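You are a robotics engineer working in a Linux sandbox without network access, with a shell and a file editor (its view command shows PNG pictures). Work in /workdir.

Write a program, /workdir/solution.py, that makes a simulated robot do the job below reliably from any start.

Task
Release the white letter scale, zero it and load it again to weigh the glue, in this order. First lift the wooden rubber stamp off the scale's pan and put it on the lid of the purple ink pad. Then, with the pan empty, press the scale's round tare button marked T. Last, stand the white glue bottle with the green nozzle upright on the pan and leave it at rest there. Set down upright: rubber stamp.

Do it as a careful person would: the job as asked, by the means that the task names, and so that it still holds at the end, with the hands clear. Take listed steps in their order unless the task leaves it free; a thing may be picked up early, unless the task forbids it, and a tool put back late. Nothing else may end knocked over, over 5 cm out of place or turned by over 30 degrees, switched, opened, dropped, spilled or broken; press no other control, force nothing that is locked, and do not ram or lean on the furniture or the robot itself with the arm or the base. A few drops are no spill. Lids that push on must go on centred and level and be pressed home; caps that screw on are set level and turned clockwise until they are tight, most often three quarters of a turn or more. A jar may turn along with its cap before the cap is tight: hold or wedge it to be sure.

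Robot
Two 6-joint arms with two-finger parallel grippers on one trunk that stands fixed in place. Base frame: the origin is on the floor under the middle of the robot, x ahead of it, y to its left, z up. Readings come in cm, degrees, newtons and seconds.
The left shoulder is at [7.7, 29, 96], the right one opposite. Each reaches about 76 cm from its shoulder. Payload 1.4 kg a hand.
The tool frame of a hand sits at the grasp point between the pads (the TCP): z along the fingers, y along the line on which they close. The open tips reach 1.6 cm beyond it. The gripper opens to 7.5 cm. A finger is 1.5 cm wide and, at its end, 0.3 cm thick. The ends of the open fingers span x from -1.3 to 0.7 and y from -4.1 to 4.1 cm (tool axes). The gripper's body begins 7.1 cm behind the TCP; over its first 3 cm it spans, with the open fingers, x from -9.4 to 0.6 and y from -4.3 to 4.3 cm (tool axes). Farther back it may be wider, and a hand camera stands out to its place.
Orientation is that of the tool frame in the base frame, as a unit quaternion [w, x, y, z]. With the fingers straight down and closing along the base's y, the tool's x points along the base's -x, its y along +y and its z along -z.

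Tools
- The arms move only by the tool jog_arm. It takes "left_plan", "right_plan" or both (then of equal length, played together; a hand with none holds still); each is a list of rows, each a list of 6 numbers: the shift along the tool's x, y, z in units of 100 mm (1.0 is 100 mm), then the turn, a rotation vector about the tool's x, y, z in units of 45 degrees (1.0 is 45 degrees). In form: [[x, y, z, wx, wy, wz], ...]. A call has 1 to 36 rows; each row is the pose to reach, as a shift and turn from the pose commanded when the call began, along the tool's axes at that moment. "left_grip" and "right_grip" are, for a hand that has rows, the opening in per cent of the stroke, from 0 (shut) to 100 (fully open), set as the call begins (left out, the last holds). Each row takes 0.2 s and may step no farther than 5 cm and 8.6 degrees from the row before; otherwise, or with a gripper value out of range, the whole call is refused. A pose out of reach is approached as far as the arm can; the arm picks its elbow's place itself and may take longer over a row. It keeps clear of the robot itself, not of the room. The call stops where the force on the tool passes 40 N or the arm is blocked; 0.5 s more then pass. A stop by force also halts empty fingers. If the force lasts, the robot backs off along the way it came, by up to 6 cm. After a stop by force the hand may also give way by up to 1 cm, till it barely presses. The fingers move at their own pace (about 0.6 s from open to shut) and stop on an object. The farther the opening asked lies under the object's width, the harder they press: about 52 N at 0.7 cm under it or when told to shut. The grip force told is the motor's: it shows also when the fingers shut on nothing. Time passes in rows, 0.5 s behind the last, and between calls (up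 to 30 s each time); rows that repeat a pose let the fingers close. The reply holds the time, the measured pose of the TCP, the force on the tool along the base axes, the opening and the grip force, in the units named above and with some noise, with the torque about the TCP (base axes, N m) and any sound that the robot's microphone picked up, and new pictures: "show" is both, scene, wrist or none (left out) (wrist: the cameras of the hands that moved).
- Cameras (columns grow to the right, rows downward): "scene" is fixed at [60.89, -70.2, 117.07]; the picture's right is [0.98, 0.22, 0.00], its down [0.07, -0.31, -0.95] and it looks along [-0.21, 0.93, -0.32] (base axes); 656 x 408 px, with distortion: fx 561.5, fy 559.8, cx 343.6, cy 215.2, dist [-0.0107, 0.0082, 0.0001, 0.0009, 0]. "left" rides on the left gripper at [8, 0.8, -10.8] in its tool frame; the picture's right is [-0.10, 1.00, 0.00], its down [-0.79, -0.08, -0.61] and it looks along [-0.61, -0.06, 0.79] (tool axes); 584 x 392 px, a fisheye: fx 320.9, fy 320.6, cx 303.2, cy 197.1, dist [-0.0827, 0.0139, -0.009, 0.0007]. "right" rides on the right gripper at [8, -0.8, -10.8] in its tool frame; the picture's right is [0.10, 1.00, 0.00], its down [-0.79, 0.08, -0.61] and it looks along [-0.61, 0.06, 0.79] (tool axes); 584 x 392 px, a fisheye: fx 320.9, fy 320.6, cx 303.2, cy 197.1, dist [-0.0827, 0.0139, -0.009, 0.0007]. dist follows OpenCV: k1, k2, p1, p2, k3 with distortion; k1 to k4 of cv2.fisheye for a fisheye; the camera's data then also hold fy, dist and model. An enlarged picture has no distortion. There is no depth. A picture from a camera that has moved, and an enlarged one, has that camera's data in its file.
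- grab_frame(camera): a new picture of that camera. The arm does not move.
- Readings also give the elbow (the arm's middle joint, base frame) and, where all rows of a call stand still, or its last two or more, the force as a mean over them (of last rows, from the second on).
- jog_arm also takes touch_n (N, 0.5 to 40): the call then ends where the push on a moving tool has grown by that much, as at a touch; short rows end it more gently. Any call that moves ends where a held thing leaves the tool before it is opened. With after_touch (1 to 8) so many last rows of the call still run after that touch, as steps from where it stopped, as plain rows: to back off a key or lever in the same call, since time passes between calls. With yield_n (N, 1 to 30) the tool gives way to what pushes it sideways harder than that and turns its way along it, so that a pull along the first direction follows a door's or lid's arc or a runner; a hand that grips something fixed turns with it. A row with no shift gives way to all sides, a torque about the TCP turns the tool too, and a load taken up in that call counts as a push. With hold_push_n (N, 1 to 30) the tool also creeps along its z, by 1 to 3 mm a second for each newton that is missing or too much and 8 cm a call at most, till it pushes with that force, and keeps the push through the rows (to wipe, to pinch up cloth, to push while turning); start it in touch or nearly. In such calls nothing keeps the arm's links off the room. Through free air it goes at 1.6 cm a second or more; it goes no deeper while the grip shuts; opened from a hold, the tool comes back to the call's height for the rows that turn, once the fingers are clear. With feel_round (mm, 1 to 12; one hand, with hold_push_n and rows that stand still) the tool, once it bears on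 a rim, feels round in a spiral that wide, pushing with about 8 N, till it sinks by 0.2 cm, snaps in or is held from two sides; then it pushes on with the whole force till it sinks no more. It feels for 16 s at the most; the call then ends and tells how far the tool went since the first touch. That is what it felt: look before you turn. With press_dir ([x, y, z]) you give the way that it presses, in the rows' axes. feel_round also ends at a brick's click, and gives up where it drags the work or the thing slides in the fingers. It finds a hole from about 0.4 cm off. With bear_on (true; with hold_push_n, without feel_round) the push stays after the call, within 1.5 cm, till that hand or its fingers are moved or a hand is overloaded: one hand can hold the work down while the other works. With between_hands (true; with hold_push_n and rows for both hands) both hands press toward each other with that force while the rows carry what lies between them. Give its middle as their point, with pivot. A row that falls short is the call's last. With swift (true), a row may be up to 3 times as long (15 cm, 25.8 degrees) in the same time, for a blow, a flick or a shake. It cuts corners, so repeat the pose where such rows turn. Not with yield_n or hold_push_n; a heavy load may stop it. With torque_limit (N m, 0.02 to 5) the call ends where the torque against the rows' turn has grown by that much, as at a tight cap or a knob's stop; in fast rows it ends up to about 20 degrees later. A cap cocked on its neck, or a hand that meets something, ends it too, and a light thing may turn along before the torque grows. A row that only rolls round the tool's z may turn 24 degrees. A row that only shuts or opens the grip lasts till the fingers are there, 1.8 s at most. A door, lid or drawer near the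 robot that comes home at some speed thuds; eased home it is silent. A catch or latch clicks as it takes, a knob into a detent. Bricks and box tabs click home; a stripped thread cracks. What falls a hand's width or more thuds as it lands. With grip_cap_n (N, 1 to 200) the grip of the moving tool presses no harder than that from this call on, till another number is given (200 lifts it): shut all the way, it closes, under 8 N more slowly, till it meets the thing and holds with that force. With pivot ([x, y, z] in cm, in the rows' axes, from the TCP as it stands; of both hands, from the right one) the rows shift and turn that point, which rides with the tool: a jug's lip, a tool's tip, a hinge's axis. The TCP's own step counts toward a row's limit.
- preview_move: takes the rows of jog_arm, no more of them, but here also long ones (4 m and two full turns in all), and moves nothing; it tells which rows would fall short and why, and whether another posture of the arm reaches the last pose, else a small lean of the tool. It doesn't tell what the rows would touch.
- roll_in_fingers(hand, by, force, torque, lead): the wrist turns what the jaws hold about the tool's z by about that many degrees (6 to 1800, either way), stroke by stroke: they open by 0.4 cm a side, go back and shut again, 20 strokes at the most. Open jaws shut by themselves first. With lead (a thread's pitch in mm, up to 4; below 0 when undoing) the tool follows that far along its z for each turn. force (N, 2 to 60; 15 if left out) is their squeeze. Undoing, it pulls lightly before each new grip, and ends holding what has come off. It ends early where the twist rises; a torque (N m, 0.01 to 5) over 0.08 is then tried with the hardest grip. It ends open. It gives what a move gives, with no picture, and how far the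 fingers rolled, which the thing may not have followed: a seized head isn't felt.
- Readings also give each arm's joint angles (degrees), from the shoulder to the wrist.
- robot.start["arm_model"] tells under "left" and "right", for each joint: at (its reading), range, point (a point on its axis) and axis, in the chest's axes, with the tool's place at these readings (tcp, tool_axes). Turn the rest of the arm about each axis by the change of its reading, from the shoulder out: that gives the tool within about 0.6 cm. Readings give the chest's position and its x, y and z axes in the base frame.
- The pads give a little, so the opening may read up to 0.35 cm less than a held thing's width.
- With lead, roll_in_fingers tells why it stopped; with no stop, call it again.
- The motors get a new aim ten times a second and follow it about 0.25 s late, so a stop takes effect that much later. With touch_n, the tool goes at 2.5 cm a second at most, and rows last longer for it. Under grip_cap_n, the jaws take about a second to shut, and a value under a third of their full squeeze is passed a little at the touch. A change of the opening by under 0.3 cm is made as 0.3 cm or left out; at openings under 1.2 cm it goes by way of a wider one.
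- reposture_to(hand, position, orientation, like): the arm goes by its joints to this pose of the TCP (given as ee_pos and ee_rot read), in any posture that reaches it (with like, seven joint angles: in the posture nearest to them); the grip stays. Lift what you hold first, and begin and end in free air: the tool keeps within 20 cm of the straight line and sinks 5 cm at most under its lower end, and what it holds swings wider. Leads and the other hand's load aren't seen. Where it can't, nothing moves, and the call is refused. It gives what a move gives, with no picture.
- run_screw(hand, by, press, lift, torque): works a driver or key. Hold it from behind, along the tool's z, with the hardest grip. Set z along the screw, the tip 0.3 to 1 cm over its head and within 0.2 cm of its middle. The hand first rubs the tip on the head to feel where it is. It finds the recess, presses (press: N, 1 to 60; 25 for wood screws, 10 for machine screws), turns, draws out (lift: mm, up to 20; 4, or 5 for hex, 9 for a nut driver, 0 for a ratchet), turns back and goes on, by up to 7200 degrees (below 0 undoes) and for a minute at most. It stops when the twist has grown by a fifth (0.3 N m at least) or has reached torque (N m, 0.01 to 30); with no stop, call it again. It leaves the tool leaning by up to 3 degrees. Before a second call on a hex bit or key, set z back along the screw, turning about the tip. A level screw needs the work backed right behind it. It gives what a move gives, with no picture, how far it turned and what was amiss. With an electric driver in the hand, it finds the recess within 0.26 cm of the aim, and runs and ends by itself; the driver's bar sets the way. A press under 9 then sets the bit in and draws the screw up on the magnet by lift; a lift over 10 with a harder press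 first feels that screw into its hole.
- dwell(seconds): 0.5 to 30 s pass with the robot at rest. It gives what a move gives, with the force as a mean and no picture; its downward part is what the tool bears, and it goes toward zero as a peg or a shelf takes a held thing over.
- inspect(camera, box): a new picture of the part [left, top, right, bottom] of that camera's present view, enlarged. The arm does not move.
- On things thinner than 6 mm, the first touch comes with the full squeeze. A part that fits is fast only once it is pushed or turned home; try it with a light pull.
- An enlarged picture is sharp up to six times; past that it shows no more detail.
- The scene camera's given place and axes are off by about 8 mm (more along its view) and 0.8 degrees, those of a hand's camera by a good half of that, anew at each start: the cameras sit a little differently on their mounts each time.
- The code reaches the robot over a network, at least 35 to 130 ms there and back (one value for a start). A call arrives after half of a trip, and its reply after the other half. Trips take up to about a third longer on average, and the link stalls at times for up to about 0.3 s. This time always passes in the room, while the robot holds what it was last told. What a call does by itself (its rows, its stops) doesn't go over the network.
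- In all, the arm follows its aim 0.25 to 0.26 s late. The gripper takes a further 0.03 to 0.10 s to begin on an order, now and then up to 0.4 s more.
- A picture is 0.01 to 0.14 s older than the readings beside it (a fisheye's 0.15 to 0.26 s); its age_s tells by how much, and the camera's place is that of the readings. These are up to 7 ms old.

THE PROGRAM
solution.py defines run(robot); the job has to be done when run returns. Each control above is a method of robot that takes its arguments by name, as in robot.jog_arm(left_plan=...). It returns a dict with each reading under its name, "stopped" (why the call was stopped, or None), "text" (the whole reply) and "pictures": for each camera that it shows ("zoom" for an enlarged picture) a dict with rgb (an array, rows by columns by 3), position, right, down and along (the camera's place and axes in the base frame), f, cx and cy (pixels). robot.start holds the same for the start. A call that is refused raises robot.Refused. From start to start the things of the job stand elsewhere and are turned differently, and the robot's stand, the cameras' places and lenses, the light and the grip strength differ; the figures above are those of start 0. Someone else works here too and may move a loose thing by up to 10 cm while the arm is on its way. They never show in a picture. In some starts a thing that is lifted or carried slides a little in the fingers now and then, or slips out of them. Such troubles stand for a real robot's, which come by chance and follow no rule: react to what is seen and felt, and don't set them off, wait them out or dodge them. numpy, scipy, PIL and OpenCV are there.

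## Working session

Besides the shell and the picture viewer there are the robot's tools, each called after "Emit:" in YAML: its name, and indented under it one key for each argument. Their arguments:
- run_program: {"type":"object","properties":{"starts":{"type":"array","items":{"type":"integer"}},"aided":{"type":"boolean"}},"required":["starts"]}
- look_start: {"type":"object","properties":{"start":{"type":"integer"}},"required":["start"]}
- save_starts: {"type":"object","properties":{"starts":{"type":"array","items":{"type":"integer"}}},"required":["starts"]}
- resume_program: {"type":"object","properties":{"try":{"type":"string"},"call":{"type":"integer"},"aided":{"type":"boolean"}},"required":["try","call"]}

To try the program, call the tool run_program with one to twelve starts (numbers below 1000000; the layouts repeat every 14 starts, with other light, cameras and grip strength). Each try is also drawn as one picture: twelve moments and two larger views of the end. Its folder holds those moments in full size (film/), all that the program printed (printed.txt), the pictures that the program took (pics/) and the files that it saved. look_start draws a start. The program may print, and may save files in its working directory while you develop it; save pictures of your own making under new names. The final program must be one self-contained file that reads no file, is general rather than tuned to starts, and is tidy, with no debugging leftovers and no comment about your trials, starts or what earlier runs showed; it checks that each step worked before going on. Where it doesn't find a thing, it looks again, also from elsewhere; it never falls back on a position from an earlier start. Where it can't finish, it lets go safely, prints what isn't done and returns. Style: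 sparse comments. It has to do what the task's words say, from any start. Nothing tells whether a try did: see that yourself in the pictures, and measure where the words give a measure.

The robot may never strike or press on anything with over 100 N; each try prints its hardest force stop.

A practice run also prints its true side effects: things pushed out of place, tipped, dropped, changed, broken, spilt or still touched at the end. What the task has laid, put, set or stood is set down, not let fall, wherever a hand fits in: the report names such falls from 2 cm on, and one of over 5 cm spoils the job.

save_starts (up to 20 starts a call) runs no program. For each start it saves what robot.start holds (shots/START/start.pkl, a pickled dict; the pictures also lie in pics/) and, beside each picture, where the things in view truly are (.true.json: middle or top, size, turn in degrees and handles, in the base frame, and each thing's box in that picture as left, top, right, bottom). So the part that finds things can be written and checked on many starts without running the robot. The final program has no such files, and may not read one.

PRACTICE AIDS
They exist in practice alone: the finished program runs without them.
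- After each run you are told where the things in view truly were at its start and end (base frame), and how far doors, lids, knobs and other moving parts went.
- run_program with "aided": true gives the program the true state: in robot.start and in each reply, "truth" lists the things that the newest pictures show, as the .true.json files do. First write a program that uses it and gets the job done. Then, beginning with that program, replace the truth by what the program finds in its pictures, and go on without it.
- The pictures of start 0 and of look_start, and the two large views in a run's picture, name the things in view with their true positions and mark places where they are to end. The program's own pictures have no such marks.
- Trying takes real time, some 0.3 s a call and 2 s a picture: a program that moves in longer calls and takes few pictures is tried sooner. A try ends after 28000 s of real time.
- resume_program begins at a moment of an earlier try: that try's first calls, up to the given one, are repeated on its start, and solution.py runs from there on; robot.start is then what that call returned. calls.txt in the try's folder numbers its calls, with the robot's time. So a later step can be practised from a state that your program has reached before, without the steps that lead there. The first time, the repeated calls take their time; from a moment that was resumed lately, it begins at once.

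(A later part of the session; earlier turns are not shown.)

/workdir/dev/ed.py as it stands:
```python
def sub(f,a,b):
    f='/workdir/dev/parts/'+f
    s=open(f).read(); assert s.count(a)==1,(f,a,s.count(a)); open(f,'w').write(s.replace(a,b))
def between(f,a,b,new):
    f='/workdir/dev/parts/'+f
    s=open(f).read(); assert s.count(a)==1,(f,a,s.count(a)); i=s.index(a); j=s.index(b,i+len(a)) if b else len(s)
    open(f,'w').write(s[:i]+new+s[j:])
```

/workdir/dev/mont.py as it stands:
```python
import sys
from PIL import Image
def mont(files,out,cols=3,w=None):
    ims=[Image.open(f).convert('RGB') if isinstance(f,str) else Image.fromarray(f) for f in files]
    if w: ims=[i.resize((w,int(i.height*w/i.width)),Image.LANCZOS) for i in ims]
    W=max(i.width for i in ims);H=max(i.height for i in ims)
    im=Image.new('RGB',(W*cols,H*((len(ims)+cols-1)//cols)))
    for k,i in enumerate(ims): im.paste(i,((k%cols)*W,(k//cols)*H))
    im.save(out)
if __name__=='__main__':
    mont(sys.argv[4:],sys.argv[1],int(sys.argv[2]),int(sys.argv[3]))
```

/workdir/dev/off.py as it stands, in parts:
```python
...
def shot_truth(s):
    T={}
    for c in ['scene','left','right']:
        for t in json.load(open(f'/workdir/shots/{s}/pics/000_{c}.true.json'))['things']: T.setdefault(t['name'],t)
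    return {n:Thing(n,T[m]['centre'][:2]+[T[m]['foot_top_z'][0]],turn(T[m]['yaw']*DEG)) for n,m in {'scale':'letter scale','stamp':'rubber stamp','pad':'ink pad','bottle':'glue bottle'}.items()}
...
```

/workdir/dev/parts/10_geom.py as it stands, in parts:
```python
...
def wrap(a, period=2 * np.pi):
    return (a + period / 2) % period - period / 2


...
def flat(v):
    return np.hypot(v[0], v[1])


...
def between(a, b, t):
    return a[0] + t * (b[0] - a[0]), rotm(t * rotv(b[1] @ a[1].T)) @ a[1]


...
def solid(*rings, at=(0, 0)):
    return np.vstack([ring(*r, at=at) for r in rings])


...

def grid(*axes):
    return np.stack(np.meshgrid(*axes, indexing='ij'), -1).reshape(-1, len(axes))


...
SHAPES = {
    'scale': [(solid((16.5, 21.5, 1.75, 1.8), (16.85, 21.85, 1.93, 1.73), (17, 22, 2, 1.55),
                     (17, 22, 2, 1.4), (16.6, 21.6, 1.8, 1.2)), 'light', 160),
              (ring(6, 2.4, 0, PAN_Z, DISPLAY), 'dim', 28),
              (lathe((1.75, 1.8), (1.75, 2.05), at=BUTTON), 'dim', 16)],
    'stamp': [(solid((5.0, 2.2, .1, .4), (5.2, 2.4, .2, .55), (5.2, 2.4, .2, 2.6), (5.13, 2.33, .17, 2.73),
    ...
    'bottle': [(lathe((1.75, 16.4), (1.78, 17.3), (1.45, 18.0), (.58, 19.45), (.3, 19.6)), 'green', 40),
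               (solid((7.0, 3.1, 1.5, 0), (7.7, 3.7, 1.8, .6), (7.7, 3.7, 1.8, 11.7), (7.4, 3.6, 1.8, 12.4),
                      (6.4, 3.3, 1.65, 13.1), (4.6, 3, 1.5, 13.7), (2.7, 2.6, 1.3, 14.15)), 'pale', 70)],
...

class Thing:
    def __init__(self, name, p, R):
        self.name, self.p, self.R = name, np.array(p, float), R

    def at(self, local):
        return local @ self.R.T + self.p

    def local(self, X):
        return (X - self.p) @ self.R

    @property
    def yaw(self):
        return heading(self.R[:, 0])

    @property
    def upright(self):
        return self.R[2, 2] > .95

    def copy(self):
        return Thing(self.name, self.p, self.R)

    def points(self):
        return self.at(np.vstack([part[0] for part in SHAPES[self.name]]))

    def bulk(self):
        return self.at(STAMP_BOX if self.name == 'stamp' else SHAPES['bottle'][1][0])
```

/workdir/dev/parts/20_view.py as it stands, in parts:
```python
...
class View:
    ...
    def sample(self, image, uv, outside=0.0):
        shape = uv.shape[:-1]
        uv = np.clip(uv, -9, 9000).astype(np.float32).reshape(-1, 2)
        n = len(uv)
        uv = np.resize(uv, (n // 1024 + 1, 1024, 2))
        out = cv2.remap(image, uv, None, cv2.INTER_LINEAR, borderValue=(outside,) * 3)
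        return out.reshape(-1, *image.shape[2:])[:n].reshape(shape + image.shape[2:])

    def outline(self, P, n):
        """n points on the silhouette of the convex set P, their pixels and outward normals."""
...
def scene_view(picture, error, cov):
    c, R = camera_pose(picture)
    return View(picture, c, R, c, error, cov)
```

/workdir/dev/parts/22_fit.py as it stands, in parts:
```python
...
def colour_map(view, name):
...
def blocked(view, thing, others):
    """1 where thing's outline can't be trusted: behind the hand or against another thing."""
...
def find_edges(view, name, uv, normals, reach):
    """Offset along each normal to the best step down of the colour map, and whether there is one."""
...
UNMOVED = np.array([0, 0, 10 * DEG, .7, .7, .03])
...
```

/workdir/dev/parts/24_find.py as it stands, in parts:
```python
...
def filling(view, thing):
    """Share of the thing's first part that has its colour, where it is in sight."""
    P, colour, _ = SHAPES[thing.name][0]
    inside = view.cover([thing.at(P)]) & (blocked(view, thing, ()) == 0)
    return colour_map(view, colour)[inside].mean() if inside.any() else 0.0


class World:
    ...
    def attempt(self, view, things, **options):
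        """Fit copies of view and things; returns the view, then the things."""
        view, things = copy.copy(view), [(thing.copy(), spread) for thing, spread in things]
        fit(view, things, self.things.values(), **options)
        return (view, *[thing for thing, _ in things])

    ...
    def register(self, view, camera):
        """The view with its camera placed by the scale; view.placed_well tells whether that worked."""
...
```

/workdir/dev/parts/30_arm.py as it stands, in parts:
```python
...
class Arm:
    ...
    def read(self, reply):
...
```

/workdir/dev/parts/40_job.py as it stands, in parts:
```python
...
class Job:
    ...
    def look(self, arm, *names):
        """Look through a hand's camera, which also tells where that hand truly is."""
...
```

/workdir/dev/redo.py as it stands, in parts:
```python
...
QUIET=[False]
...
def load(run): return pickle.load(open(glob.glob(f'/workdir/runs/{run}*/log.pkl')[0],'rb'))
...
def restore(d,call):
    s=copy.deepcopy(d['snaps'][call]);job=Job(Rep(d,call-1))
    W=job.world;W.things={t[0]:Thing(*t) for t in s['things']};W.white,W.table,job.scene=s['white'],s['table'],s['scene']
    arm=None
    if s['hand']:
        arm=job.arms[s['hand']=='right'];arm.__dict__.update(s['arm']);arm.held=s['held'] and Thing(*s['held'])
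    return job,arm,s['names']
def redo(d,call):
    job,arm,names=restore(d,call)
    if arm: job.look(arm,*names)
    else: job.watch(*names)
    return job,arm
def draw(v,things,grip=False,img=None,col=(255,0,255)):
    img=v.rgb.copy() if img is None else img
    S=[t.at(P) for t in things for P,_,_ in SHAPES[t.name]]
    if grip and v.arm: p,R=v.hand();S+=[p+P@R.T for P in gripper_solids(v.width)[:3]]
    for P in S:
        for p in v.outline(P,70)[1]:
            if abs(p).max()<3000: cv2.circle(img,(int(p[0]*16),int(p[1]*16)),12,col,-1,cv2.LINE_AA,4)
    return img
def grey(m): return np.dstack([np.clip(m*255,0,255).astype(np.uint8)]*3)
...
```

```bash
cd /workdir; cut -c1-190 runs/011_start34/notes.txt | head -90
```

```text
[1|0] look scene ok1 bottle=[67.7  2.9 77.1] y22 a0.84 s0.95 pad=[61.6 14.  77.1] y121 a1.00 s0.52 stamp=[62.7 -3.4 78.9] y117 a1.00 s1.00
[2|0] look scene ok1 stamp=[62.7 -3.4 78.9] y117 a1.00 s1.00
[2|0] plan stamp -2
[2|0] plan stamp 1.53 right 5.20 1.68 45.00
[6|8] look right ok1 e2.3
[9|9] tips right [-0.45  0.12  0.04] 0.01 [0.5  0.44]
[9|9] look right ok1 e2.5
[12|12] rubber [ 0.12 -2.12 -1.85 -0.22]
[12|12] look right ok1 stamp=[62.4 -3.1 78.9] y116 a0.94 s1.00 e2.0
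[15|15] rubber [ 0.46 -2.13 -1.24 -0.05]
[15|15] look right ok1 stamp=[62.4 -3.2 78.9] y117 a0.97 s1.00 e2.1
[17|17] rubber [ 0.84 -2.47 -1.05  0.  ]
[17|17] look right ok1 stamp=[62.4 -3.1 78.9] y115 a0.97 s1.00 e2.1
[20|21] closed 5.13 [ 0.09 -0.1   0.08] lag -0.57 [-3.1 -2.8  1.9]
[20|21] carry [-8.49 -1.71  1.3 ] lag -0.57 [-3.1 -2.8  1.9] 5.13 
[22|22] look right ok1 e2.1
[22|22] held [ 0.03 -0.02  0.04] [ 0.14  0.11 -0.78] 0.98 0.64
[22|22] carry [-8.48 -1.49  1.26] lag 0.47 [ 3.5  1.6 -2.5] 5.13 
[24|23] look right ok1 e2.1
[24|23] held [ 0.04 -0.03  0.03] [ 0.15  0.23 -1.04] 0.96 0.64
[24|23] carry [-8.24 -1.38  1.22] lag 1.52 [ 2.8  1.4 -2.1] 5.13 
[26|24] look right ok1 e2.2
[26|24] held [ 0.02 -0.01  0.02] [-0.16  0.66 -1.07] 0.98 0.64
[26|24] carry [-8.36 -1.38 -0.69] lag 0.75 [ 7.3  2.5 -1.8] 5.13 
[28|26] look right ok1 e2.2
[28|26] held [ 0.05 -0.02  0.01] [-0.18  0.55 -1.08] 1.00 0.64
[28|26] carry [-4.14 -0.17  0.25] lag 1.02 [-0.9 -0.7 -1.2] 5.13 
[30|28] look right ok1 e2.3
[30|28] held [ 0.05 -0.01  0.01] [-0.35  0.67 -1.12] 0.98 0.64
[30|28] carry [ 0.11  0.04 -0.18] lag 0.87 [ 7.1  3.1 -3.1] 5.13 
[31|28] look scene ok1
[32|30] down [0.25 0.23 1.66] lag -0.30 [-0.7 -0.7  1. ] 
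[33|31] down [0.1  0.13 1.17] lag -0.41 [-0.9 -0.6  0.9] 
[34|32] down [-0.02  0.03  0.59] lag -0.43 [-1.8 -0.7  2.1] 
[35|33] down [-0.07 -0.03 -0.06] lag -0.38 [-2.  -0.5  0.7] 
[36|34] down [ 0.29  0.22 -0.16] lag -0.88 [-1.2 -2.   4.6] 
[37|35] down [ 0.46  0.33 -0.17] lag -1.46 [-0.8 -0.5  5.7] 
[41|39] rubber [ 0.26 -2.01 -1.73 -0.18]
[41|39] look right ok1 stamp=[54.4 -4.6 78.9] y117 a0.99 s1.00 e2.3
[41|39] TROUBLE the stamp is not on the lid yet
[42|39] rubber [ 0.24 -2.02 -1.72 -0.18]
[42|39] look right ok1 stamp=[54.4 -4.6 78.9] y117 a0.99 s1.00 e2.3
[42|39] plan stamp 1.74 left 2.40 -27.43 38.00
[46|48] look left ok1 e1.8
[49|49] tips left [ 1.81  0.44 -3.35] 0.61 [0.6  0.47]
[49|49] look left ok1 e2.1
[52|50] tips left [ 1.32  0.03 -1.92] 0.23 [0.6  0.46]
[52|50] look left ok1 e2.0
[55|52] tips left [ 0.41 -0.39 -0.01] 0.01 [0.56 0.52]
[55|52] look left ok1 e1.9
[58|55] rubber [ 0.03 -0.56 -1.68 -0.56]
[58|55] look left ok1 stamp=[54.2 -4.3 78.9] y118 a0.93 s1.00 e2.3
[62|59] rubber [ 0.23 -0.5  -1.38 -0.52]
[62|59] look left ok1 stamp=[54.2 -4.3 78.8] y118 a1.00 s1.00 e2.2
[65|61] rubber [ 0.42 -0.45 -0.96 -0.45]
[65|61] look left ok1 stamp=[54.2 -4.4 78.8] y118 a1.00 s1.00 e2.2
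[68|65] closed 2.32 [ 0.16 -0.06  0.04] lag -0.39 [-3.1  2.   0.3]
[68|65] carry [ 7.21 18.24  1.32] lag -0.39 [-3.1  2.   0.3] 2.32 
[70|66] look left ok1 pad=NONE e2.2
[70|66] held [ 0.   -0.03  0.04] [-0.34 -0.59 -0.05] 0.97 0.53
[70|66] carry [ 7.42 18.18  1.27] lag 0.67 [ 1.3 -0.8 -3.1] 2.32 
[72|67] look left ok1 pad=NONE e2.3
[72|67] held [ 0.01 -0.03  0.03] [-0.37 -0.91 -0.54] 0.97 0.51
[72|67] carry [ 7.51 18.1   0.76] lag 1.30 [ 1.9 -1.6 -2.4] 2.32 
[74|69] look left ok1 pad=NONE e2.3
[74|69] held [ 0.01 -0.03  0.03] [-0.29 -0.8  -0.51] 0.97 0.51
[74|69] carry [ 7.42 18.12 -0.25] lag 0.95 [ 8.9 -4.8 -1.8] 2.32 
[76|71] look left ok1 pad=[61.1 14.3 77.1] y121 a0.88 s0.23 e2.3
[76|71] held [ 0.01 -0.04  0.03] [-0.52 -0.9  -0.7 ] 1.00 0.51
[76|71] carry [ 5.7  14.64  0.04] lag 1.08 [ 3.7 -3.1 -1.5] 2.32 
[78|73] look left ok1 pad=[60.8 14.4 77.1] y122 a0.83 s0.58 e2.2
[78|73] held [-0.01  0.03  0.07] [-0.13 -1.09  0.21] 1.00 0.51
[78|73] carry [ 3.79 10.52 -0.2 ] lag 0.93 [ 7.9 -3.7 -1. ] 2.32 
[80|75] look left ok1 pad=[61.  14.8 77.1] y123 a0.86 s0.81 e1.9
[80|75] held [-0.    0.03  0.06] [ 0.22 -0.51  0.06] 0.97 0.51
[80|75] carry [ 2.41  6.26 -0.27] lag 0.81 [ 5.4 -1.9 -0.9] 2.32 
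[82|77] look left ok1 pad=[61.  15.  77.1] y123 a0.94 s0.77 e1.7
[82|77] held [-0.04  0.02  0.07] [-0.35 -0.57 -0.38] 0.97 0.51
[82|77] carry [ 0.59  2.27 -1.15] lag -0.22 [ 2.8 -1.7 -0.6] 2.32 
[84|78] look left ok1 pad=[61.1 15.3 77. ] y122 a0.95 s0.79 e1.6
[84|78] held [ 0.   -0.02  0.04] [-0.49 -0.91 -0.17] 0.94 0.50
[84|78] carry [ 0.22  0.03 -0.21] lag -0.27 [-7.4  1.8  0.3] 2.32 
[85|78] look scene ok1 pad=[61.1 15.3 77. ] y122 a0.93 s0.39
[86|80] down [-0.14  0.01  1.31] lag -0.45 [-4.1  0.4  1.4] 
[87|81] down [-0.04 -0.03  0.7 ] lag -0.44 [-10.1   1.1   1.9] 
[88|82] down [0.12 0.01 0.3 ] lag -0.65 [ 0.4 -1.   1.2] 
[89|84] down [ 0.32  0.02 -0.05] lag -0.90 [-5.2  0.7  2.8] 
[90|84] down [ 0.4  -0.02 -0.1 ] lag -1.45 [-3.2  0.2  3. ] 
[94|89] rubber [ 0.15 -0.55 -1.62 -0.55]
[94|89] look left ok1 stamp=[61.4 15.1 78.7] y132 a0.80 s1.00 e1.7
```

View /workdir/runs/011_start34/film.png

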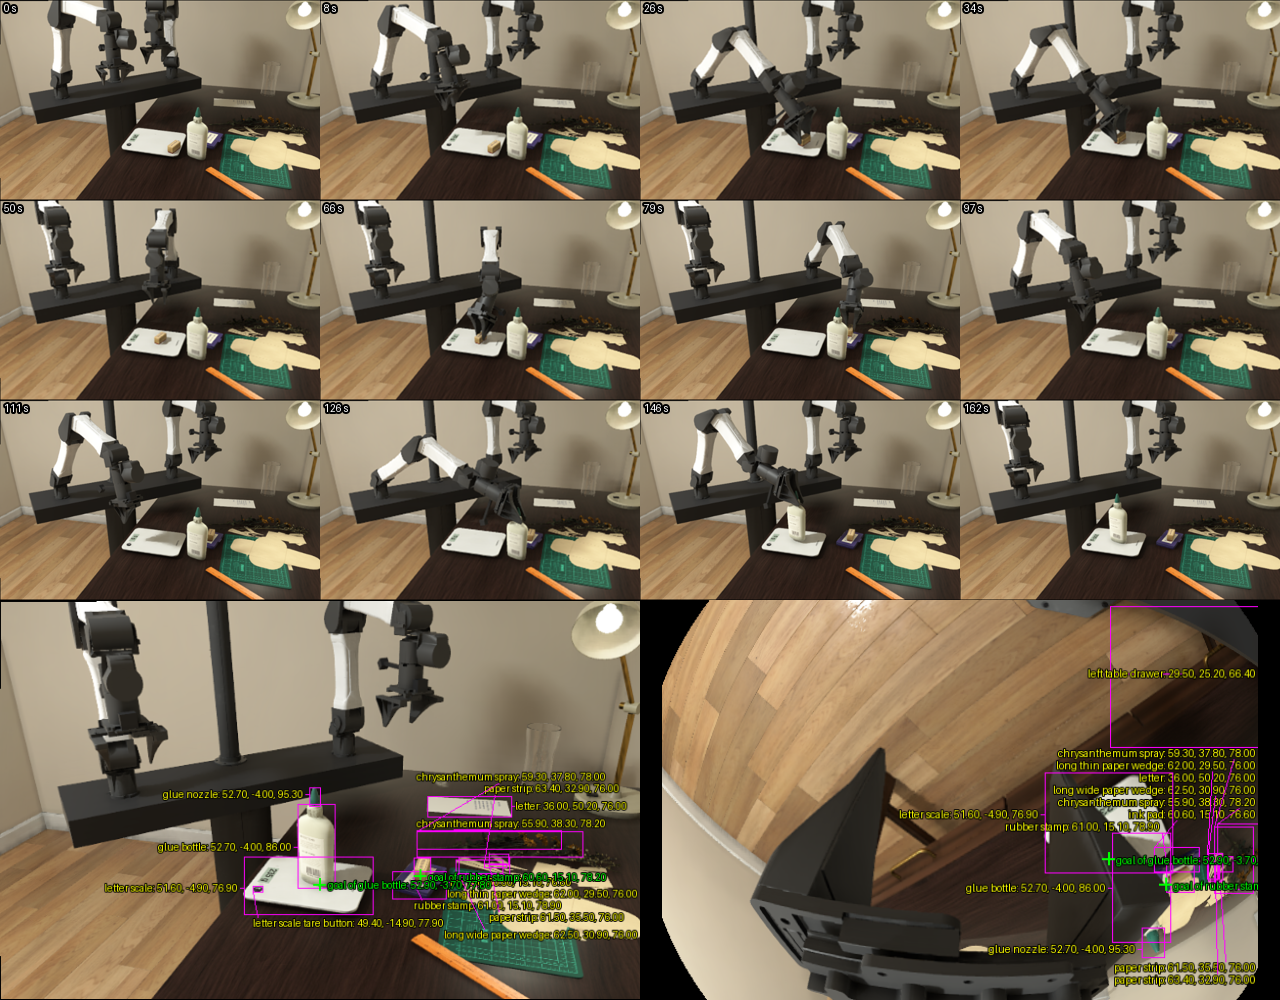

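```bash
cd /workdir/dev; cat redo.py; cat v3.py; python - <<'E'
import json,glob
f=sorted(glob.glob('/workdir/shots/0/pics/*scene.true.json'))[0]
d=json.load(open(f))
for t in (d if isinstance(d,list) else d.get('things',d)):
    if 'glue' in t['name']: print(t)
E
cd ..; for d in runs/0{09,10,11}_*; do echo $d $(grep -c TROUBLE $d/notes.txt) $(grep -c 'held unseen' $d/notes.txt) $(grep ' held \[' $d/notes.txt | python -c "
import sys,re
o=[]
for l in sys.stdin:
    v=[float(x) for x in re.search(r'held \[([^\]]*)\]',l).group(1).split()]
    if abs(v[2])>.3: o.append((l.split()[0],v[2]))
print(o)"); done
```

```text
import glob,pickle,json,sys,time
import numpy as np
np.set_printoptions(precision=2,suppress=True,linewidth=170)
exec(''.join(open(f).read() for f in sorted(glob.glob('/workdir/dev/parts/*.py'))))
from mont import mont
QUIET=[False]
def note(*a):
    if not QUIET[0]: print(*[f'{x:.2f}' if isinstance(x,(float,np.floating)) else x for x in a])
def report(job, view, names):
    W = job.world
    note('look', view.arm.hand if view.arm else 'scene', f'ok{int(getattr(view, "placed_well", 0))}',
         *[f'{n}={W[n].p.round(1)} y{W[n].yaw / DEG:.0f} a{W[n].agree:.2f} s{W[n].seen:.2f}' + ('' if W[n].upright else ' LYING') if n in job.seen else n + '=NONE' for n in names],
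         *([f'e{np.linalg.norm(view.error[:3]) / DEG:.1f}'] if view.arm else []))
def load(run): return pickle.load(open(glob.glob(f'/workdir/runs/{run}*/log.pkl')[0],'rb'))
class Rep:
    class Refused(Exception): pass
    def __init__(s,d,i): s.d,s.i,s.start=d,i,d['start']
    def __getattr__(s,name):
        def call(**k):
            n,_,r=s.d['log'][s.i];s.i+=1
            assert n==name,(s.i,n,name)
            return r
        return call
time.sleep=lambda s:None
def restore(d,call):
    s=copy.deepcopy(d['snaps'][call]);job=Job(Rep(d,call-1))
    W=job.world;W.things={t[0]:Thing(*t) for t in s['things']};W.white,W.table,job.scene=s['white'],s['table'],s['scene']
    arm=None
    if s['hand']:
        arm=job.arms[s['hand']=='right'];arm.__dict__.update(s['arm']);arm.held=s['held'] and Thing(*s['held'])
    return job,arm,s['names']
def redo(d,call):
    job,arm,names=restore(d,call)
    if arm: job.look(arm,*names)
    else: job.watch(*names)
    return job,arm
def draw(v,things,grip=False,img=None,col=(255,0,255)):
    img=v.rgb.copy() if img is None else img
    S=[t.at(P) for t in things for P,_,_ in SHAPES[t.name]]
    if grip and v.arm: p,R=v.hand();S+=[p+P@R.T for P in gripper_solids(v.width)[:3]]
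    for P in S:
        for p in v.outline(P,70)[1]:
            if abs(p).max()<3000: cv2.circle(img,(int(p[0]*16),int(p[1]*16)),12,col,-1,cv2.LINE_AA,4)
    return img
def grey(m): return np.dstack([np.clip(m*255,0,255).astype(np.uint8)]*3)
def pics(d,calls):
    out=[]
    for c in calls:
        for p in d['log'][c-1][2].get('pictures',{}).values():
            img=np.array(p['rgb']);cv2.putText(img,str(c),(5,25),0,.8,(255,255,0),2);out.append(img)
    return out
from redo import *
import off
QUIET[0]=True
out=[];res=[]
for run,call in (('009_start16',72),('009_start18',80),('009_start21',70),('009_start23',79),('010_start22',72),('010_start24',79),('010_start26',91),('010_start27',86),('010_start28',76)):
    d=load(run);T=off.shot_truth(int(run.split('start')[1])%14)
    job,arm,names=restore(d,call);W=job.world;S=W['scale']
    tb=Thing('bottle',S.at(T['scale'].local(T['bottle'].p)),S.R@T['scale'].R.T@T['bottle'].R)
    job.look(arm);v,t=W.attempt(job.view,[(tb,np.array([0,0,.01,.15,.15,.03]))],reaches=(12,8,5,4))
    print(run,t.p-tb.p,t.agree,t.parts)
    for k,(P,name,n) in enumerate(SHAPES['bottle']):
        X,uv,nr=v.outline(t.at(P),n);o,ok=find_edges(v,name,uv,nr,4)
        ok&=v.sample(blocked(v,t,W.things.values()),uv,1.)==0
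        res+=[(k,z,x) for z,x in zip(t.local(X)[ok,2],(o*np.linalg.norm(X-v.c,axis=1)/v.picture['f'])[ok])]
    u,w=v.pixels(t.at(10*UP)).astype(int)
    im=cv2.resize(v.rgb,None,fx=3,fy=3,interpolation=cv2.INTER_CUBIC)
    for P,_,n in SHAPES['bottle']:
        for p in v.outline(t.at(P),n)[1]: cv2.circle(im,(int(p[0]*3+1),int(p[1]*3+1)),1,(255,0,255),-1)
    out.append(im[:720,3*u-150:3*u+150])
res=np.array(res)
for k,zs in ((0,[16,16.5,17.2,18,18.7,19.4,20]),(1,[-1,.3,3,7,11,12.5,13.5,15])):
    for a,b in zip(zs,zs[1:]):
        r=res[(res[:,0]==k)&(res[:,1]>=a)&(res[:,1]<b),2];print(k,a,b,len(r),np.percentile(r,[25,50,75]) if len(r) else '')
mont(out[:6],'a.png',6,290)
{'name': 'glue bottle', 'centre': [68.1, -2.4, 84.2], 'size': [7.7, 3.7, 16.4], 'yaw': 27.0, 'tilt': 0, 'foot_top_z': [76.0, 92.3], 'box': [486, 226, 547, 348]}
{'name': 'glue nozzle', 'centre': [68.1, -2.4, 93.5], 'handles': [[68.1, -2.4, 93.1]], 'moves': 'turns', 'axis': [0.0, 0.0, 1.0], 'pivot': [68.1, -2.4, 93.0], 'now': 0.0, 'shut_open': [0.0, 180.0], 'box': [515, 203, 530, 230]}
runs/009_start16 0 0 []
runs/009_start17 7 0 []
runs/009_start18 0 0 [('[90|100]', 0.36)]
runs/009_start19 0 0 []
runs/009_start21 0 0 []
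runs/009_start23 0 15 []
runs/010_start22 2 0 []
runs/010_start24 0 0 []
runs/010_start25 0 0 []
runs/010_start26 1 0 [('[27|25]', -1.38)]
runs/010_start27 0 0 []
runs/010_start28 0 0 [('[89|89]', 0.32)]
runs/011_start29 0 0 []
runs/011_start34 1 0 []
runs/011_start36 0 0 []
runs/011_start39 0 0 []
```

```bash
cd /workdir/dev; export OMP_NUM_THREADS=1; cat > w1.py <<'E'
from redo import *
import off,re
QUIET[0]=True
def ell(a,b,z,e=2.0,n=24):
    t=np.arange(n)*2*np.pi/n
    return np.c_[a/2*np.sign(np.cos(t))*abs(np.cos(t))**(2/e),b/2*np.sign(np.sin(t))*abs(np.sin(t))**(2/e),np.full(n,z)]
cases=[]
for f in sorted(glob.glob('/workdir/runs/0[01][019]_*/notes.txt')):
    run=f.split('/')[3]
    if run[:3] not in('009','010','011'):continue
    d=load(run);T=off.shot_truth(int(run.split('start')[1])%14)
    calls=[int(re.match(r'\[(\d+)',l).group(1)) for l in open(f) if re.search(r'look (left|right) ok1 bottle=\[',l)]
    for call in calls[:2]:
        call=max(k for k in d['snaps'] if k<=call)
        job,arm,names=restore(d,call);W=job.world;S=W['scale']
        tb=Thing('bottle',S.at(T['scale'].local(T['bottle'].p)),S.R@T['scale'].R.T@T['bottle'].R)
        if flat(tb.p-W['bottle'].p)>2.5: continue
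        job.look(arm);cases.append((run,call,W,job.view,tb))
print(len(cases))
old=SHAPES['bottle'][1]
prof=[(7.0,3.1,0),(7.7,3.7,.6),(7.7,3.7,11.7),(7.4,3.6,12.4),(6.4,3.3,13.1),(4.6,3,13.7),(2.7,2.6,14.15)]
for label,body in [('old',old[0])]+[(f'e{e}',np.vstack([ell(*r,e) for r in prof])) for e in (2,2.3,2.6,3,4)]:
    SHAPES['bottle'][1]=(body,*old[1:]);res=[];ag=[]
    for run,call,W,v0,tb in cases:
        v,t=W.attempt(v0,[(tb,np.array([0,0,.01,.15,.15,.03]))],reaches=(12,8,5,4));ag.append(t.parts)
        P,name,n=SHAPES['bottle'][1]
        X,uv,nr=v.outline(t.at(P),n);o,ok=find_edges(v,name,uv,nr,5)
        ok&=v.sample(blocked(v,t,W.things.values()),uv,1.)==0
        res+=[(z,x) for z,x in zip(t.local(X)[ok,2],(o*np.linalg.norm(X-v.c,axis=1)/v.picture['f'])[ok])]
    res=np.array(res);print(label,np.mean(ag,0))
    zs=[-1,.3,3,7,10,11.5,12.5,13.5,15]
    print('  ',*[f'{a}:{np.percentile(res[(res[:,0]>=a)&(res[:,0]<b),1],[25,50,75])}' for a,b in zip(zs,zs[1:])])
E
python w1.py
```

```text
14
old [0.9  0.39]
   -1:[-0.27 -0.21 -0.17] 0.3:[-0.34 -0.27 -0.23] 3:[-0.21 -0.16 -0.11] 7:[-0.13 -0.08 -0.02] 10:[-0.1  -0.06  0.02] 11.5:[-0.09 -0.03  0.01] 12.5:[-0.03 -0.    0.03] 13.5:[-0.4  -0.09 -0.01]
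e2 [0.86 0.63]
   -1:[-0.16 -0.08 -0.01] 0.3:[-0.17 -0.12 -0.05] 3:[-0.06 -0.02  0.03] 7:[-0.02  0.05  0.09] 10:[0.04 0.06 0.12] 11.5:[0.01 0.05 0.13] 12.5:[0.02 0.07 0.11] 13.5:[-0.39 -0.1   0.03]
e2.3 [0.89 0.65]
   -1:[-0.17 -0.12 -0.07] 0.3:[-0.2  -0.15 -0.12] 3:[-0.08 -0.05 -0.01] 7:[-0.03  0.02  0.06] 10:[0.02 0.05 0.09] 11.5:[0.01 0.04 0.08] 12.5:[0.02 0.04 0.08] 13.5:[-0.39 -0.09  0.01]
e2.6 [0.88 0.58]
   -1:[-0.2  -0.15 -0.12] 0.3:[-0.24 -0.18 -0.14] 3:[-0.11 -0.07 -0.04] 7:[-0.04 -0.    0.03] 10:[0.02 0.03 0.05] 11.5:[-0.    0.01  0.04] 12.5:[0.   0.03 0.05] 13.5:[-0.4  -0.11  0.  ]
e3 [0.89 0.51]
   -1:[-0.22 -0.2  -0.15] 0.3:[-0.29 -0.22 -0.17] 3:[-0.15 -0.1  -0.06] 7:[-0.08 -0.03  0.01] 10:[-0.02  0.    0.03] 11.5:[-0.04 -0.01  0.03] 12.5:[-0.02  0.02  0.06] 13.5:[-0.4  -0.12  0.  ]
e4 [0.89 0.38]
   -1:[-0.31 -0.24 -0.18] 0.3:[-0.36 -0.27 -0.22] 3:[-0.21 -0.14 -0.09] 7:[-0.18 -0.08 -0.02] 10:[-0.12 -0.04 -0.01] 11.5:[-0.08 -0.02  0.  ] 12.5:[-0.08 -0.01  0.04] 13.5:[-0.4  -0.17 -0.04]
```

```bash
cd /workdir/dev; export OMP_NUM_THREADS=1; python - <<'E'
s=open('w1.py').read()
i=s.index('prof=[');j=s.index('    SHAPES[')
s=s[:i]+'''profs={'A':[(6.8,3.0,0),(7.3,3.45,.6),(7.7,3.7,7),(7.7,3.7,11.7),(7.45,3.65,12.4),(6.5,3.4,13.1),(4.6,3,13.7),(2.7,2.6,14.15)],
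'B':[(6.7,2.9,0),(7.2,3.4,.6),(7.6,3.7,7),(7.7,3.75,11),(7.5,3.7,12.2),(6.6,3.45,13.1),(4.6,3,13.7),(2.7,2.6,14.15)],
'C':[(6.6,2.9,0),(7.1,3.3,.5),(7.7,3.7,10),(7.55,3.7,12.2),(6.6,3.45,13.1),(4.6,3,13.7),(2.7,2.6,14.15)]}
for label,body in [(f'{k} e{e}',np.vstack([ell(*r,e) for r in prof])) for k,prof in profs.items() for e in (2,2.3,2.6)]:
'''+s[j:]
open('w1.py','w').write(s)
E
python w1.py
```

```text
14
A e2 [0.86 0.7 ]
   -1:[-0.13 -0.02  0.04] 0.3:[-0.05 -0.01  0.04] 3:[-0.01  0.02  0.06] 7:[0.   0.04 0.09] 10:[0.04 0.06 0.11] 11.5:[0.   0.03 0.13] 12.5:[-0.02  0.04  0.1 ] 13.5:[-0.38 -0.11  0.03]
A e2.3 [0.87 0.76]
   -1:[-0.13 -0.06 -0.02] 0.3:[-0.07 -0.04 -0.01] 3:[-0.03 -0.01  0.02] 7:[-0.01  0.02  0.06] 10:[0.02 0.05 0.08] 11.5:[-0.01  0.03  0.07] 12.5:[-0.02  0.01  0.05] 13.5:[-0.4  -0.12  0.01]
A e2.6 [0.88 0.76]
   -1:[-0.14 -0.09 -0.06] 0.3:[-0.09 -0.07 -0.04] 3:[-0.06 -0.03 -0.  ] 7:[-0.05 -0.    0.03] 10:[0.01 0.03 0.05] 11.5:[-0.02  0.01  0.03] 12.5:[-0.03  0.    0.03] 13.5:[-0.4  -0.13 -0.01]
B e2 [0.86 0.67]
   -1:[-0.12 -0.    0.07] 0.3:[-0.02  0.01  0.06] 3:[0.   0.03 0.07] 7:[-0.    0.04  0.08] 10:[0.02 0.04 0.12] 11.5:[-0.    0.04  0.15] 12.5:[-0.03  0.02  0.09] 13.5:[-0.38 -0.09  0.04]
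B e2.3 [0.88 0.76]
   -1:[-0.13 -0.04  0.01] 0.3:[-0.04 -0.01  0.02] 3:[-0.01  0.01  0.04] 7:[-0.    0.03  0.06] 10:[0.01 0.03 0.06] 11.5:[-0.01  0.02  0.08] 12.5:[-0.03  0.    0.04] 13.5:[-0.39 -0.11  0.02]
B e2.6 [0.89 0.76]
   -1:[-0.13 -0.07 -0.03] 0.3:[-0.06 -0.04 -0.01] 3:[-0.03 -0.01  0.01] 7:[-0.03  0.    0.03] 10:[-0.    0.02  0.04] 11.5:[-0.02  0.    0.03] 12.5:[-0.05 -0.01  0.03] 13.5:[-0.4  -0.13 -0.01]
C e2 [0.86 0.65]
   -1:[-0.1  -0.01  0.07] 0.3:[0.02 0.05 0.1 ] 3:[0.05 0.08 0.12] 7:[0.03 0.07 0.12] 10:[0.03 0.06 0.1 ] 11.5:[-0.    0.04  0.14] 12.5:[-0.03  0.02  0.09] 13.5:[-0.38 -0.1   0.04]
C e2.3 [0.86 0.75]
   -1:[-0.13 -0.03  0.02] 0.3:[-0.    0.03  0.05] 3:[0.04 0.06 0.09] 7:[0.02 0.05 0.09] 10:[0.02 0.05 0.08] 11.5:[-0.01  0.02  0.07] 12.5:[-0.03 -0.    0.04] 13.5:[-0.38 -0.1   0.01]
C e2.6 [0.86 0.77]
   -1:[-0.13 -0.06 -0.02] 0.3:[-0.03  0.    0.02] 3:[0.02 0.03 0.06] 7:[-0.    0.03  0.06] 10:[0.01 0.03 0.05] 11.5:[-0.03 -0.    0.03] 12.5:[-0.05 -0.02  0.02] 13.5:[-0.4  -0.13 -0.01]
```

```bash
cd /workdir/dev; export OMP_NUM_THREADS=1; cat v6.py; python v6.py 009 010 011 | tail -12; python - <<'E'
from ed import *
between('10_geom.py',"               (solid((7.0, 3.1, 1.5, 0)","}\n\n\nclass Thing","""               (ovals((6.6, 2.85, 0), (7.2, 3.4, .6), (7.6, 3.7, 7), (7.7, 3.75, 11), (7.5, 3.7, 12.2),
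                      (6.6, 3.45, 13.1), (4.5, 2.95, 13.7), (2.7, 2.6, 14.1)), 'pale', 70)],
""")
sub('10_geom.py',"def grid(*axes):","""def ovals(*profile):
    t = np.arange(24) * np.pi / 12
    x, y = (np.sign(v) * np.abs(v) ** .83 / 2 for v in (np.cos(t), np.sin(t)))
    return np.vstack([np.c_[a * x, b * y, np.full(24, z)] for a, b, z in profile])


def grid(*axes):""")
E
python v6.py 009 010 011 | tail -12
```

```text
from redo import *
import re,off
for f in sorted(sum([glob.glob(f'/workdir/runs/{a}*/notes.txt') for a in sys.argv[1:]],[])):
    run=f.split('/')[3];s=int(run.split('start')[1]);T=off.shot_truth(s%14);d=load(run)
    sn=d['snaps'][max(d['snaps'])];S=[Thing(*t) for t in sn['things'] if t[0]=='scale'][0]
    tb=S.at(T['scale'].local(T['bottle'].p));line=[]
    for l in open(f):
        if 'closed 2.7' in l or 'closed 2.6' in l: break
        m=re.search(r'\[(\d+)\|.*look (\w+) ok(\d).*bottle=\[([^\]]*)\]',l)
        if m: line.append(f"{m[1]}{m[2][0]}{m[3]}{(np.array(m[4].split(),float)-tb)[:2].round(1)}")
    print(run,'frame',(S.p-T['scale'].p).round(1),round(np.degrees(wrap(S.yaw-T['scale'].yaw)),1),*line[:7])
009_start21 frame [ 2.4 -2.   0.3] -0.2 1s1[-0.1  0.1] 66s1[ 0.1 -0.2] 70l1[ 0.7 -0.1] 73l0[0.7 0.2] 75l0[0.6 0.3]
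009_start23 frame [0.9 0.1 1. ] -0.1 1s1[ 0.1 -0.1] 76s1[-0.1  0.1] 79r1[1.2 0.7] 82r0[0.6 0.2] 85r0[0.3 0. ]
010_start22 frame [ 0.4  1.  -0.4] -0.4 1s1[-0.3  0.5] 68s1[-0.3  0.5] 72l1[ 0.7 -0.3] 75l0[ 0.7 -0.2] 77l0[0.3 0.1]
010_start24 frame [-1.1  0.1  0.3] 0.6 1s1[-0.  -0.1] 75s1[-0.  -0.1] 79l1[ 0.5 -0.1] 82l0[0.1 0.2] 86l0[-0.1  0.3]
010_start25 frame [ 0.4 -0.9 -0.5] 0.5 1s1[ 0.1 -0.5] 66s1[ 0.1 -0.5] 69r0[ 1.1 -2.2] 72r0[ 1.  -2.5] 76r0[ 1.  -2.4]
010_start26 frame [-0.2 -1.2 -0.1] 0.6 1s1[-0.   0.7] 83s1[-0.   0.7] 86r0[4.2 0.6] 87r0[ 3.2 -0. ] 91l1[ 0.4 -0.2] 93l0[ 0.1 -0.1] 97l0[ 0.2 -0.1]
010_start27 frame [ 0.3 -1.3  0.5] -0.9 1s1[0.7 0.7] 81l0[ 0.1 -0.5] 86l1[ 0.3 -0.2] 89l0[ 0.4 -0. ] 93l0[ 0.7 -0.1]
010_start28 frame [-0.6 -0.8 -0.5] -0.4 1s1[-0.2 -0.7] 73s1[-0.2 -0.7] 76r1[0.8 0.3] 79r0[0.9 0.8] 82r0[0.9 0.9]
011_start29 frame [-0.5  0.8 -0.3] 0.0 1s1[0.2 0.6] 66s1[0.2 0.6] 69r1[0.5 0.3] 73r0[0.3 0.2] 75r0[0.3 0.3]
011_start34 frame [ 1.1 -1.3  1.1] 1.0 1s1[-0.3 -0. ] 113s1[-0.3 -0. ] 116r1[0.8 0.5] 120r0[0.8 0.4] 122r0[0.8 0.4]
011_start36 frame [ 0.1 -0.6 -0.9] 0.1 1s1[0.3 0.4] 74l1[ 0.4 -0.1] 77l1[ 0.6 -0.2] 80l0[ 0.7 -0.2] 83l0[ 0.7 -0.2]
011_start39 frame [-1.   0.   0.1] 1.0 1s1[0.2 0.4] 73s1[0.2 0.4] 76r1[0.5 0.1] 79r0[0.5 0. ] 82r0[0.4 0. ]
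009_start21 frame [ 2.4 -2.   0.3] -0.2 1s1[-0.1  0.1] 66s1[ 0.1 -0.2] 70l1[ 0.7 -0.1] 73l0[0.7 0.2] 75l0[0.6 0.3]
009_start23 frame [0.9 0.1 1. ] -0.1 1s1[ 0.1 -0.1] 76s1[-0.1  0.1] 79r1[1.2 0.7] 82r0[0.6 0.2] 85r0[0.3 0. ]
010_start22 frame [ 0.4  1.  -0.4] -0.4 1s1[-0.3  0.5] 68s1[-0.3  0.5] 72l1[ 0.7 -0.3] 75l0[ 0.7 -0.2] 77l0[0.3 0.1]
010_start24 frame [-1.1  0.1  0.3] 0.6 1s1[-0.  -0.1] 75s1[-0.  -0.1] 79l1[ 0.5 -0.1] 82l0[0.1 0.2] 86l0[-0.1  0.3]
010_start25 frame [ 0.4 -0.9 -0.5] 0.5 1s1[ 0.1 -0.5] 66s1[ 0.1 -0.5] 69r0[ 1.1 -2.2] 72r0[ 1.  -2.5] 76r0[ 1.  -2.4]
010_start26 frame [-0.2 -1.2 -0.1] 0.6 1s1[-0.   0.7] 83s1[-0.   0.7] 86r0[4.2 0.6] 87r0[ 3.2 -0. ] 91l1[ 0.4 -0.2] 93l0[ 0.1 -0.1] 97l0[ 0.2 -0.1]
010_start27 frame [ 0.3 -1.3  0.5] -0.9 1s1[0.7 0.7] 81l0[ 0.1 -0.5] 86l1[ 0.3 -0.2] 89l0[ 0.4 -0. ] 93l0[ 0.7 -0.1]
010_start28 frame [-0.6 -0.8 -0.5] -0.4 1s1[-0.2 -0.7] 73s1[-0.2 -0.7] 76r1[0.8 0.3] 79r0[0.9 0.8] 82r0[0.9 0.9]
011_start29 frame [-0.5  0.8 -0.3] 0.0 1s1[0.2 0.6] 66s1[0.2 0.6] 69r1[0.5 0.3] 73r0[0.3 0.2] 75r0[0.3 0.3]
011_start34 frame [ 1.1 -1.3  1.1] 1.0 1s1[-0.3 -0. ] 113s1[-0.3 -0. ] 116r1[0.8 0.5] 120r0[0.8 0.4] 122r0[0.8 0.4]
011_start36 frame [ 0.1 -0.6 -0.9] 0.1 1s1[0.3 0.4] 74l1[ 0.4 -0.1] 77l1[ 0.6 -0.2] 80l0[ 0.7 -0.2] 83l0[ 0.7 -0.2]
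011_start39 frame [-1.   0.   0.1] 1.0 1s1[0.2 0.4] 73s1[0.2 0.4] 76r1[0.5 0.1] 79r0[0.5 0. ] 82r0[0.4 0. ]
```

```bash
cd /workdir/dev; export OMP_NUM_THREADS=1; cat > w2.py <<'E'
from redo import *
import re,off
QUIET[0]=True
for f in sorted(sum([glob.glob(f'/workdir/runs/{a}*/notes.txt') for a in sys.argv[1:]],[])):
    run=f.split('/')[3];s=int(run.split('start')[1]);T=off.shot_truth(s%14);d=load(run)
    sn=d['snaps'][max(d['snaps'])];S=[Thing(*t) for t in sn['things'] if t[0]=='scale'][0]
    tb=S.at(T['scale'].local(T['bottle'].p));line=[]
    for l in open(f):
        if 'closed 2.7' in l or 'closed 2.6' in l: break
        m=re.search(r'\[(\d+)\|.*look (\w+) ok(\d).*bottle=',l)
        if m:
            call=max(k for k in d['snaps'] if k<=int(m[1]))
            job,arm=redo(d,call);b=job.world.things.get('bottle')
            line.append(f"{m[1]}{m[2][0]}{m[3]}"+(f"{(b.p-tb)[:2].round(1)}a{b.agree:.2f}y{np.degrees(wrap(b.yaw-T['bottle'].yaw,np.pi)):.0f}" if 'bottle' in job.seen else 'NONE'))
    print(run,*line[:7],flush=True)
E
(python w2.py 009 > /tmp/a.txt &  python w2.py 010 011 > /tmp/b.txt; wait); cat /tmp/a.txt /tmp/b.txt
```

```text
009_start16 1s1[-0.2  1.1]a0.88y-9 67r1NONE 68s1[-0.2  1. ]a0.91y1 72l1[0.  0.3]a0.91y-2 74l0[-0.   0.5]a1.00y-2 78l0[-0.1  0.7]a0.93y-2
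009_start17 1s1[0.3 0.5]a0.86y1 123r1NONE 124s1[0.5 0.1]a0.81y-6 127r0[ 1.6 -1.2]a0.82y9 130r0[ 1.7 -1.2]a1.00y-4 134r0[ 1.4 -1.3]a1.00y1
009_start18 1s1[-0.3 -0. ]a0.84y0 75r1NONE 76s1[-0.4 -0. ]a0.84y-7 80l1[-0.1  0.1]a0.96y-2 82l0[0.3 0.3]a1.00y-2 85l0NONE
009_start19 1s1[-0.1  0.1]a0.94y1 74r1NONE 75s1[-0.1  0.1]a0.91y8 78r0[0.3 0.2]a0.92y6 82r0[0.7 0.2]a0.98y1 84r0[ 0.5 -0.2]a1.00y1
009_start21 1s1[-0.2  0.3]a0.89y5 65r1NONE 66s1[-0.1  0.1]a0.84y-1 70l1[-0.   0.1]a0.93y3 73l0[0.4 0.2]a0.98y2 75l0[0.3 0.4]a0.92y2
009_start23 1s1[-0.1 -0. ]a0.96y2 75r1NONE 76s1[ 0.1 -0.1]a0.97y-5 79r1[0.1 0. ]a0.86y-2 82r0[0.5 0.2]a0.89y-7 85r0[0.4 0.1]a1.00y-4
010_start22 1s1[-0.2  0.3]a0.90y2 67r1NONE 68s1[-0.4  0.5]a0.92y-4 72l1[-0.1  0.1]a0.97y-1 75l0[ 0.3 -0.1]a1.00y-1 77l0[0.3 0. ]a0.95y-3
010_start24 1s1[-0.1 -0.1]a0.89y-0 74r1NONE 75s1[-0.1 -0.1]a0.93y-26 79l1[0.1 0. ]a0.98y-1 82l0[0.3 0.1]a0.98y-1 86l0[-0.   0.3]a0.89y2
010_start25 1s1[ 0.1 -0.2]a0.92y0 65r1NONE 66s1[ 0.1 -0.4]a0.96y4 69r0[ 0.5 -2.5]a0.88y5 72r0[ 0.9 -2.4]a0.98y-0 76r0[ 0.7 -2.6]a1.00y-1
010_start26 1s1[-0.   0.4]a0.96y1 82r1NONE 83s1[-0.   0.7]a0.92y7 86r0[ 0.6 -1.1]a0.86y1 87r0[4.  0.4]a0.90y9 91l1[ 0.1 -0.1]a0.99y4 93l0[ 0.1 -0.1]a1.00y3
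010_start27 1s1[0.4 0.4]a0.95y-1 76r1NONE 77s1NONE 79s1NONE 81l0[-0.1 -0.4]a0.97y-2 86l1[ 0.1 -0.1]a0.95y-2 89l0[ 0.2 -0. ]a0.98y-1
010_start28 1s1[-0.2 -0.4]a0.97y2 72r1NONE 73s1[-0.2 -0.6]a0.97y7 76r1[0.3 0.1]a0.87y-4 79r0[0.6 0.5]a0.90y-3 82r0[0.5 0.7]a1.00y-2
011_start29 1s1[0.1 0.4]a0.98y0 65r1NONE 66s1[0.2 0.6]a0.97y-7 69r1[0.2 0.2]a0.88y-1 73r0[0.2 0.2]a1.00y4 75r0[0.2 0.3]a1.00y1
011_start34 1s1[-0.1 -0.1]a0.90y2 112r1NONE 113s1[-0.3 -0. ]a0.95y-5 116r1[-0.1  0. ]a0.89y-1 120r0[ 0.1 -0.2]a0.97y8 122r0[0.5 0.2]a0.98y0
011_start36 1s1[0.2 0.2]a0.96y0 69r1NONE 70s1NONE 72s1NONE 74l1[0.1 0. ]a0.98y1 77l1[ 0.2 -0.1]a0.94y-0 80l0[ 0.3 -0.1]a0.98y1
011_start39 1s1[0.1 0.2]a0.79y3 72r1NONE 73s1[0.2 0.4]a0.75y12 76r1[0.2 0.1]a0.85y2 79r0[0.5 0. ]a0.97y-1 82r0[0.5 0.1]a0.92y3
```

```bash
cd /workdir/dev; export OMP_NUM_THREADS=1; grep -E '^\[(6[5-9]|7[0-9])\|' ../runs/011_start36/notes.txt | cut -c1-150; cat > w3.py <<'E'
from redo import *
out=[]
for run,call in (('009_start18',85),('011_start36',72),('010_start27',79),('010_start22',100)):
    d=load(run);call=max(k for k in d['snaps'] if k<=call)
    job,arm,names=restore(d,call);W=job.world;known=W['bottle'].copy()
    if arm: job.look(arm);v=job.view
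    else:
        error,cov=job.scene;v=W.register(scene_view(job.robot.grab_frame()['pictures']['scene'],error,cov),'scene')
    v2,t=W.attempt(v,[(known,UNMOVED)]);print(run,call,t.p-known.p,t.agree,t.seen,t.parts,filling(v2,t),v2.surprise)
    out+= [draw(v2,[t]),grey(colour_map(v2,'green'))]
mont(out,'a.png',4,480)
E
python w3.py
```

```text
[65|62] HEARD click
[65|62] press [ 0.18 -0.02 -0.27] lag -1.16 [-7.9 -2.5  4.3] True
[69|66] look right ok1 bottle=NONE e2.3
[70|66] look scene ok1 bottle=NONE
[72|70] look scene ok1 bottle=NONE
[74|73] look left ok1 bottle=[67.  10.5 75.1] y161 a0.84 s0.83 e4.3
[74|73] plan bottle 1.72 left 2.85 0.00 72.00
[77|76] look left ok1 bottle=[67.2 10.4 75.1] y160 a0.82 s0.94 e4.3
look left ok0 e2.7
009_start18 85 [-0.27  0.04  0.  ] 0.84375 0.2909090909090909 [0.53 0.09] 0.7260192 0.4325249737145732
011_start36 72 [0.06 0.09 0.  ] 0.4166666666666667 0.6545454545454545 [0.   0.43] 0.0 0.07326496807792539
010_start27 79 [-0.12 -0.18 -0.  ] 0.5058823529411764 0.7727272727272727 [0.   0.61] 0.0 0.09338654161490788
look left ok0 e3.2
010_start22 100 [-0.16 -0.   -0.  ] 0.9743589743589743 0.35454545454545455 [0.62 0.19] 0.7539518 0.2951232734210174
```

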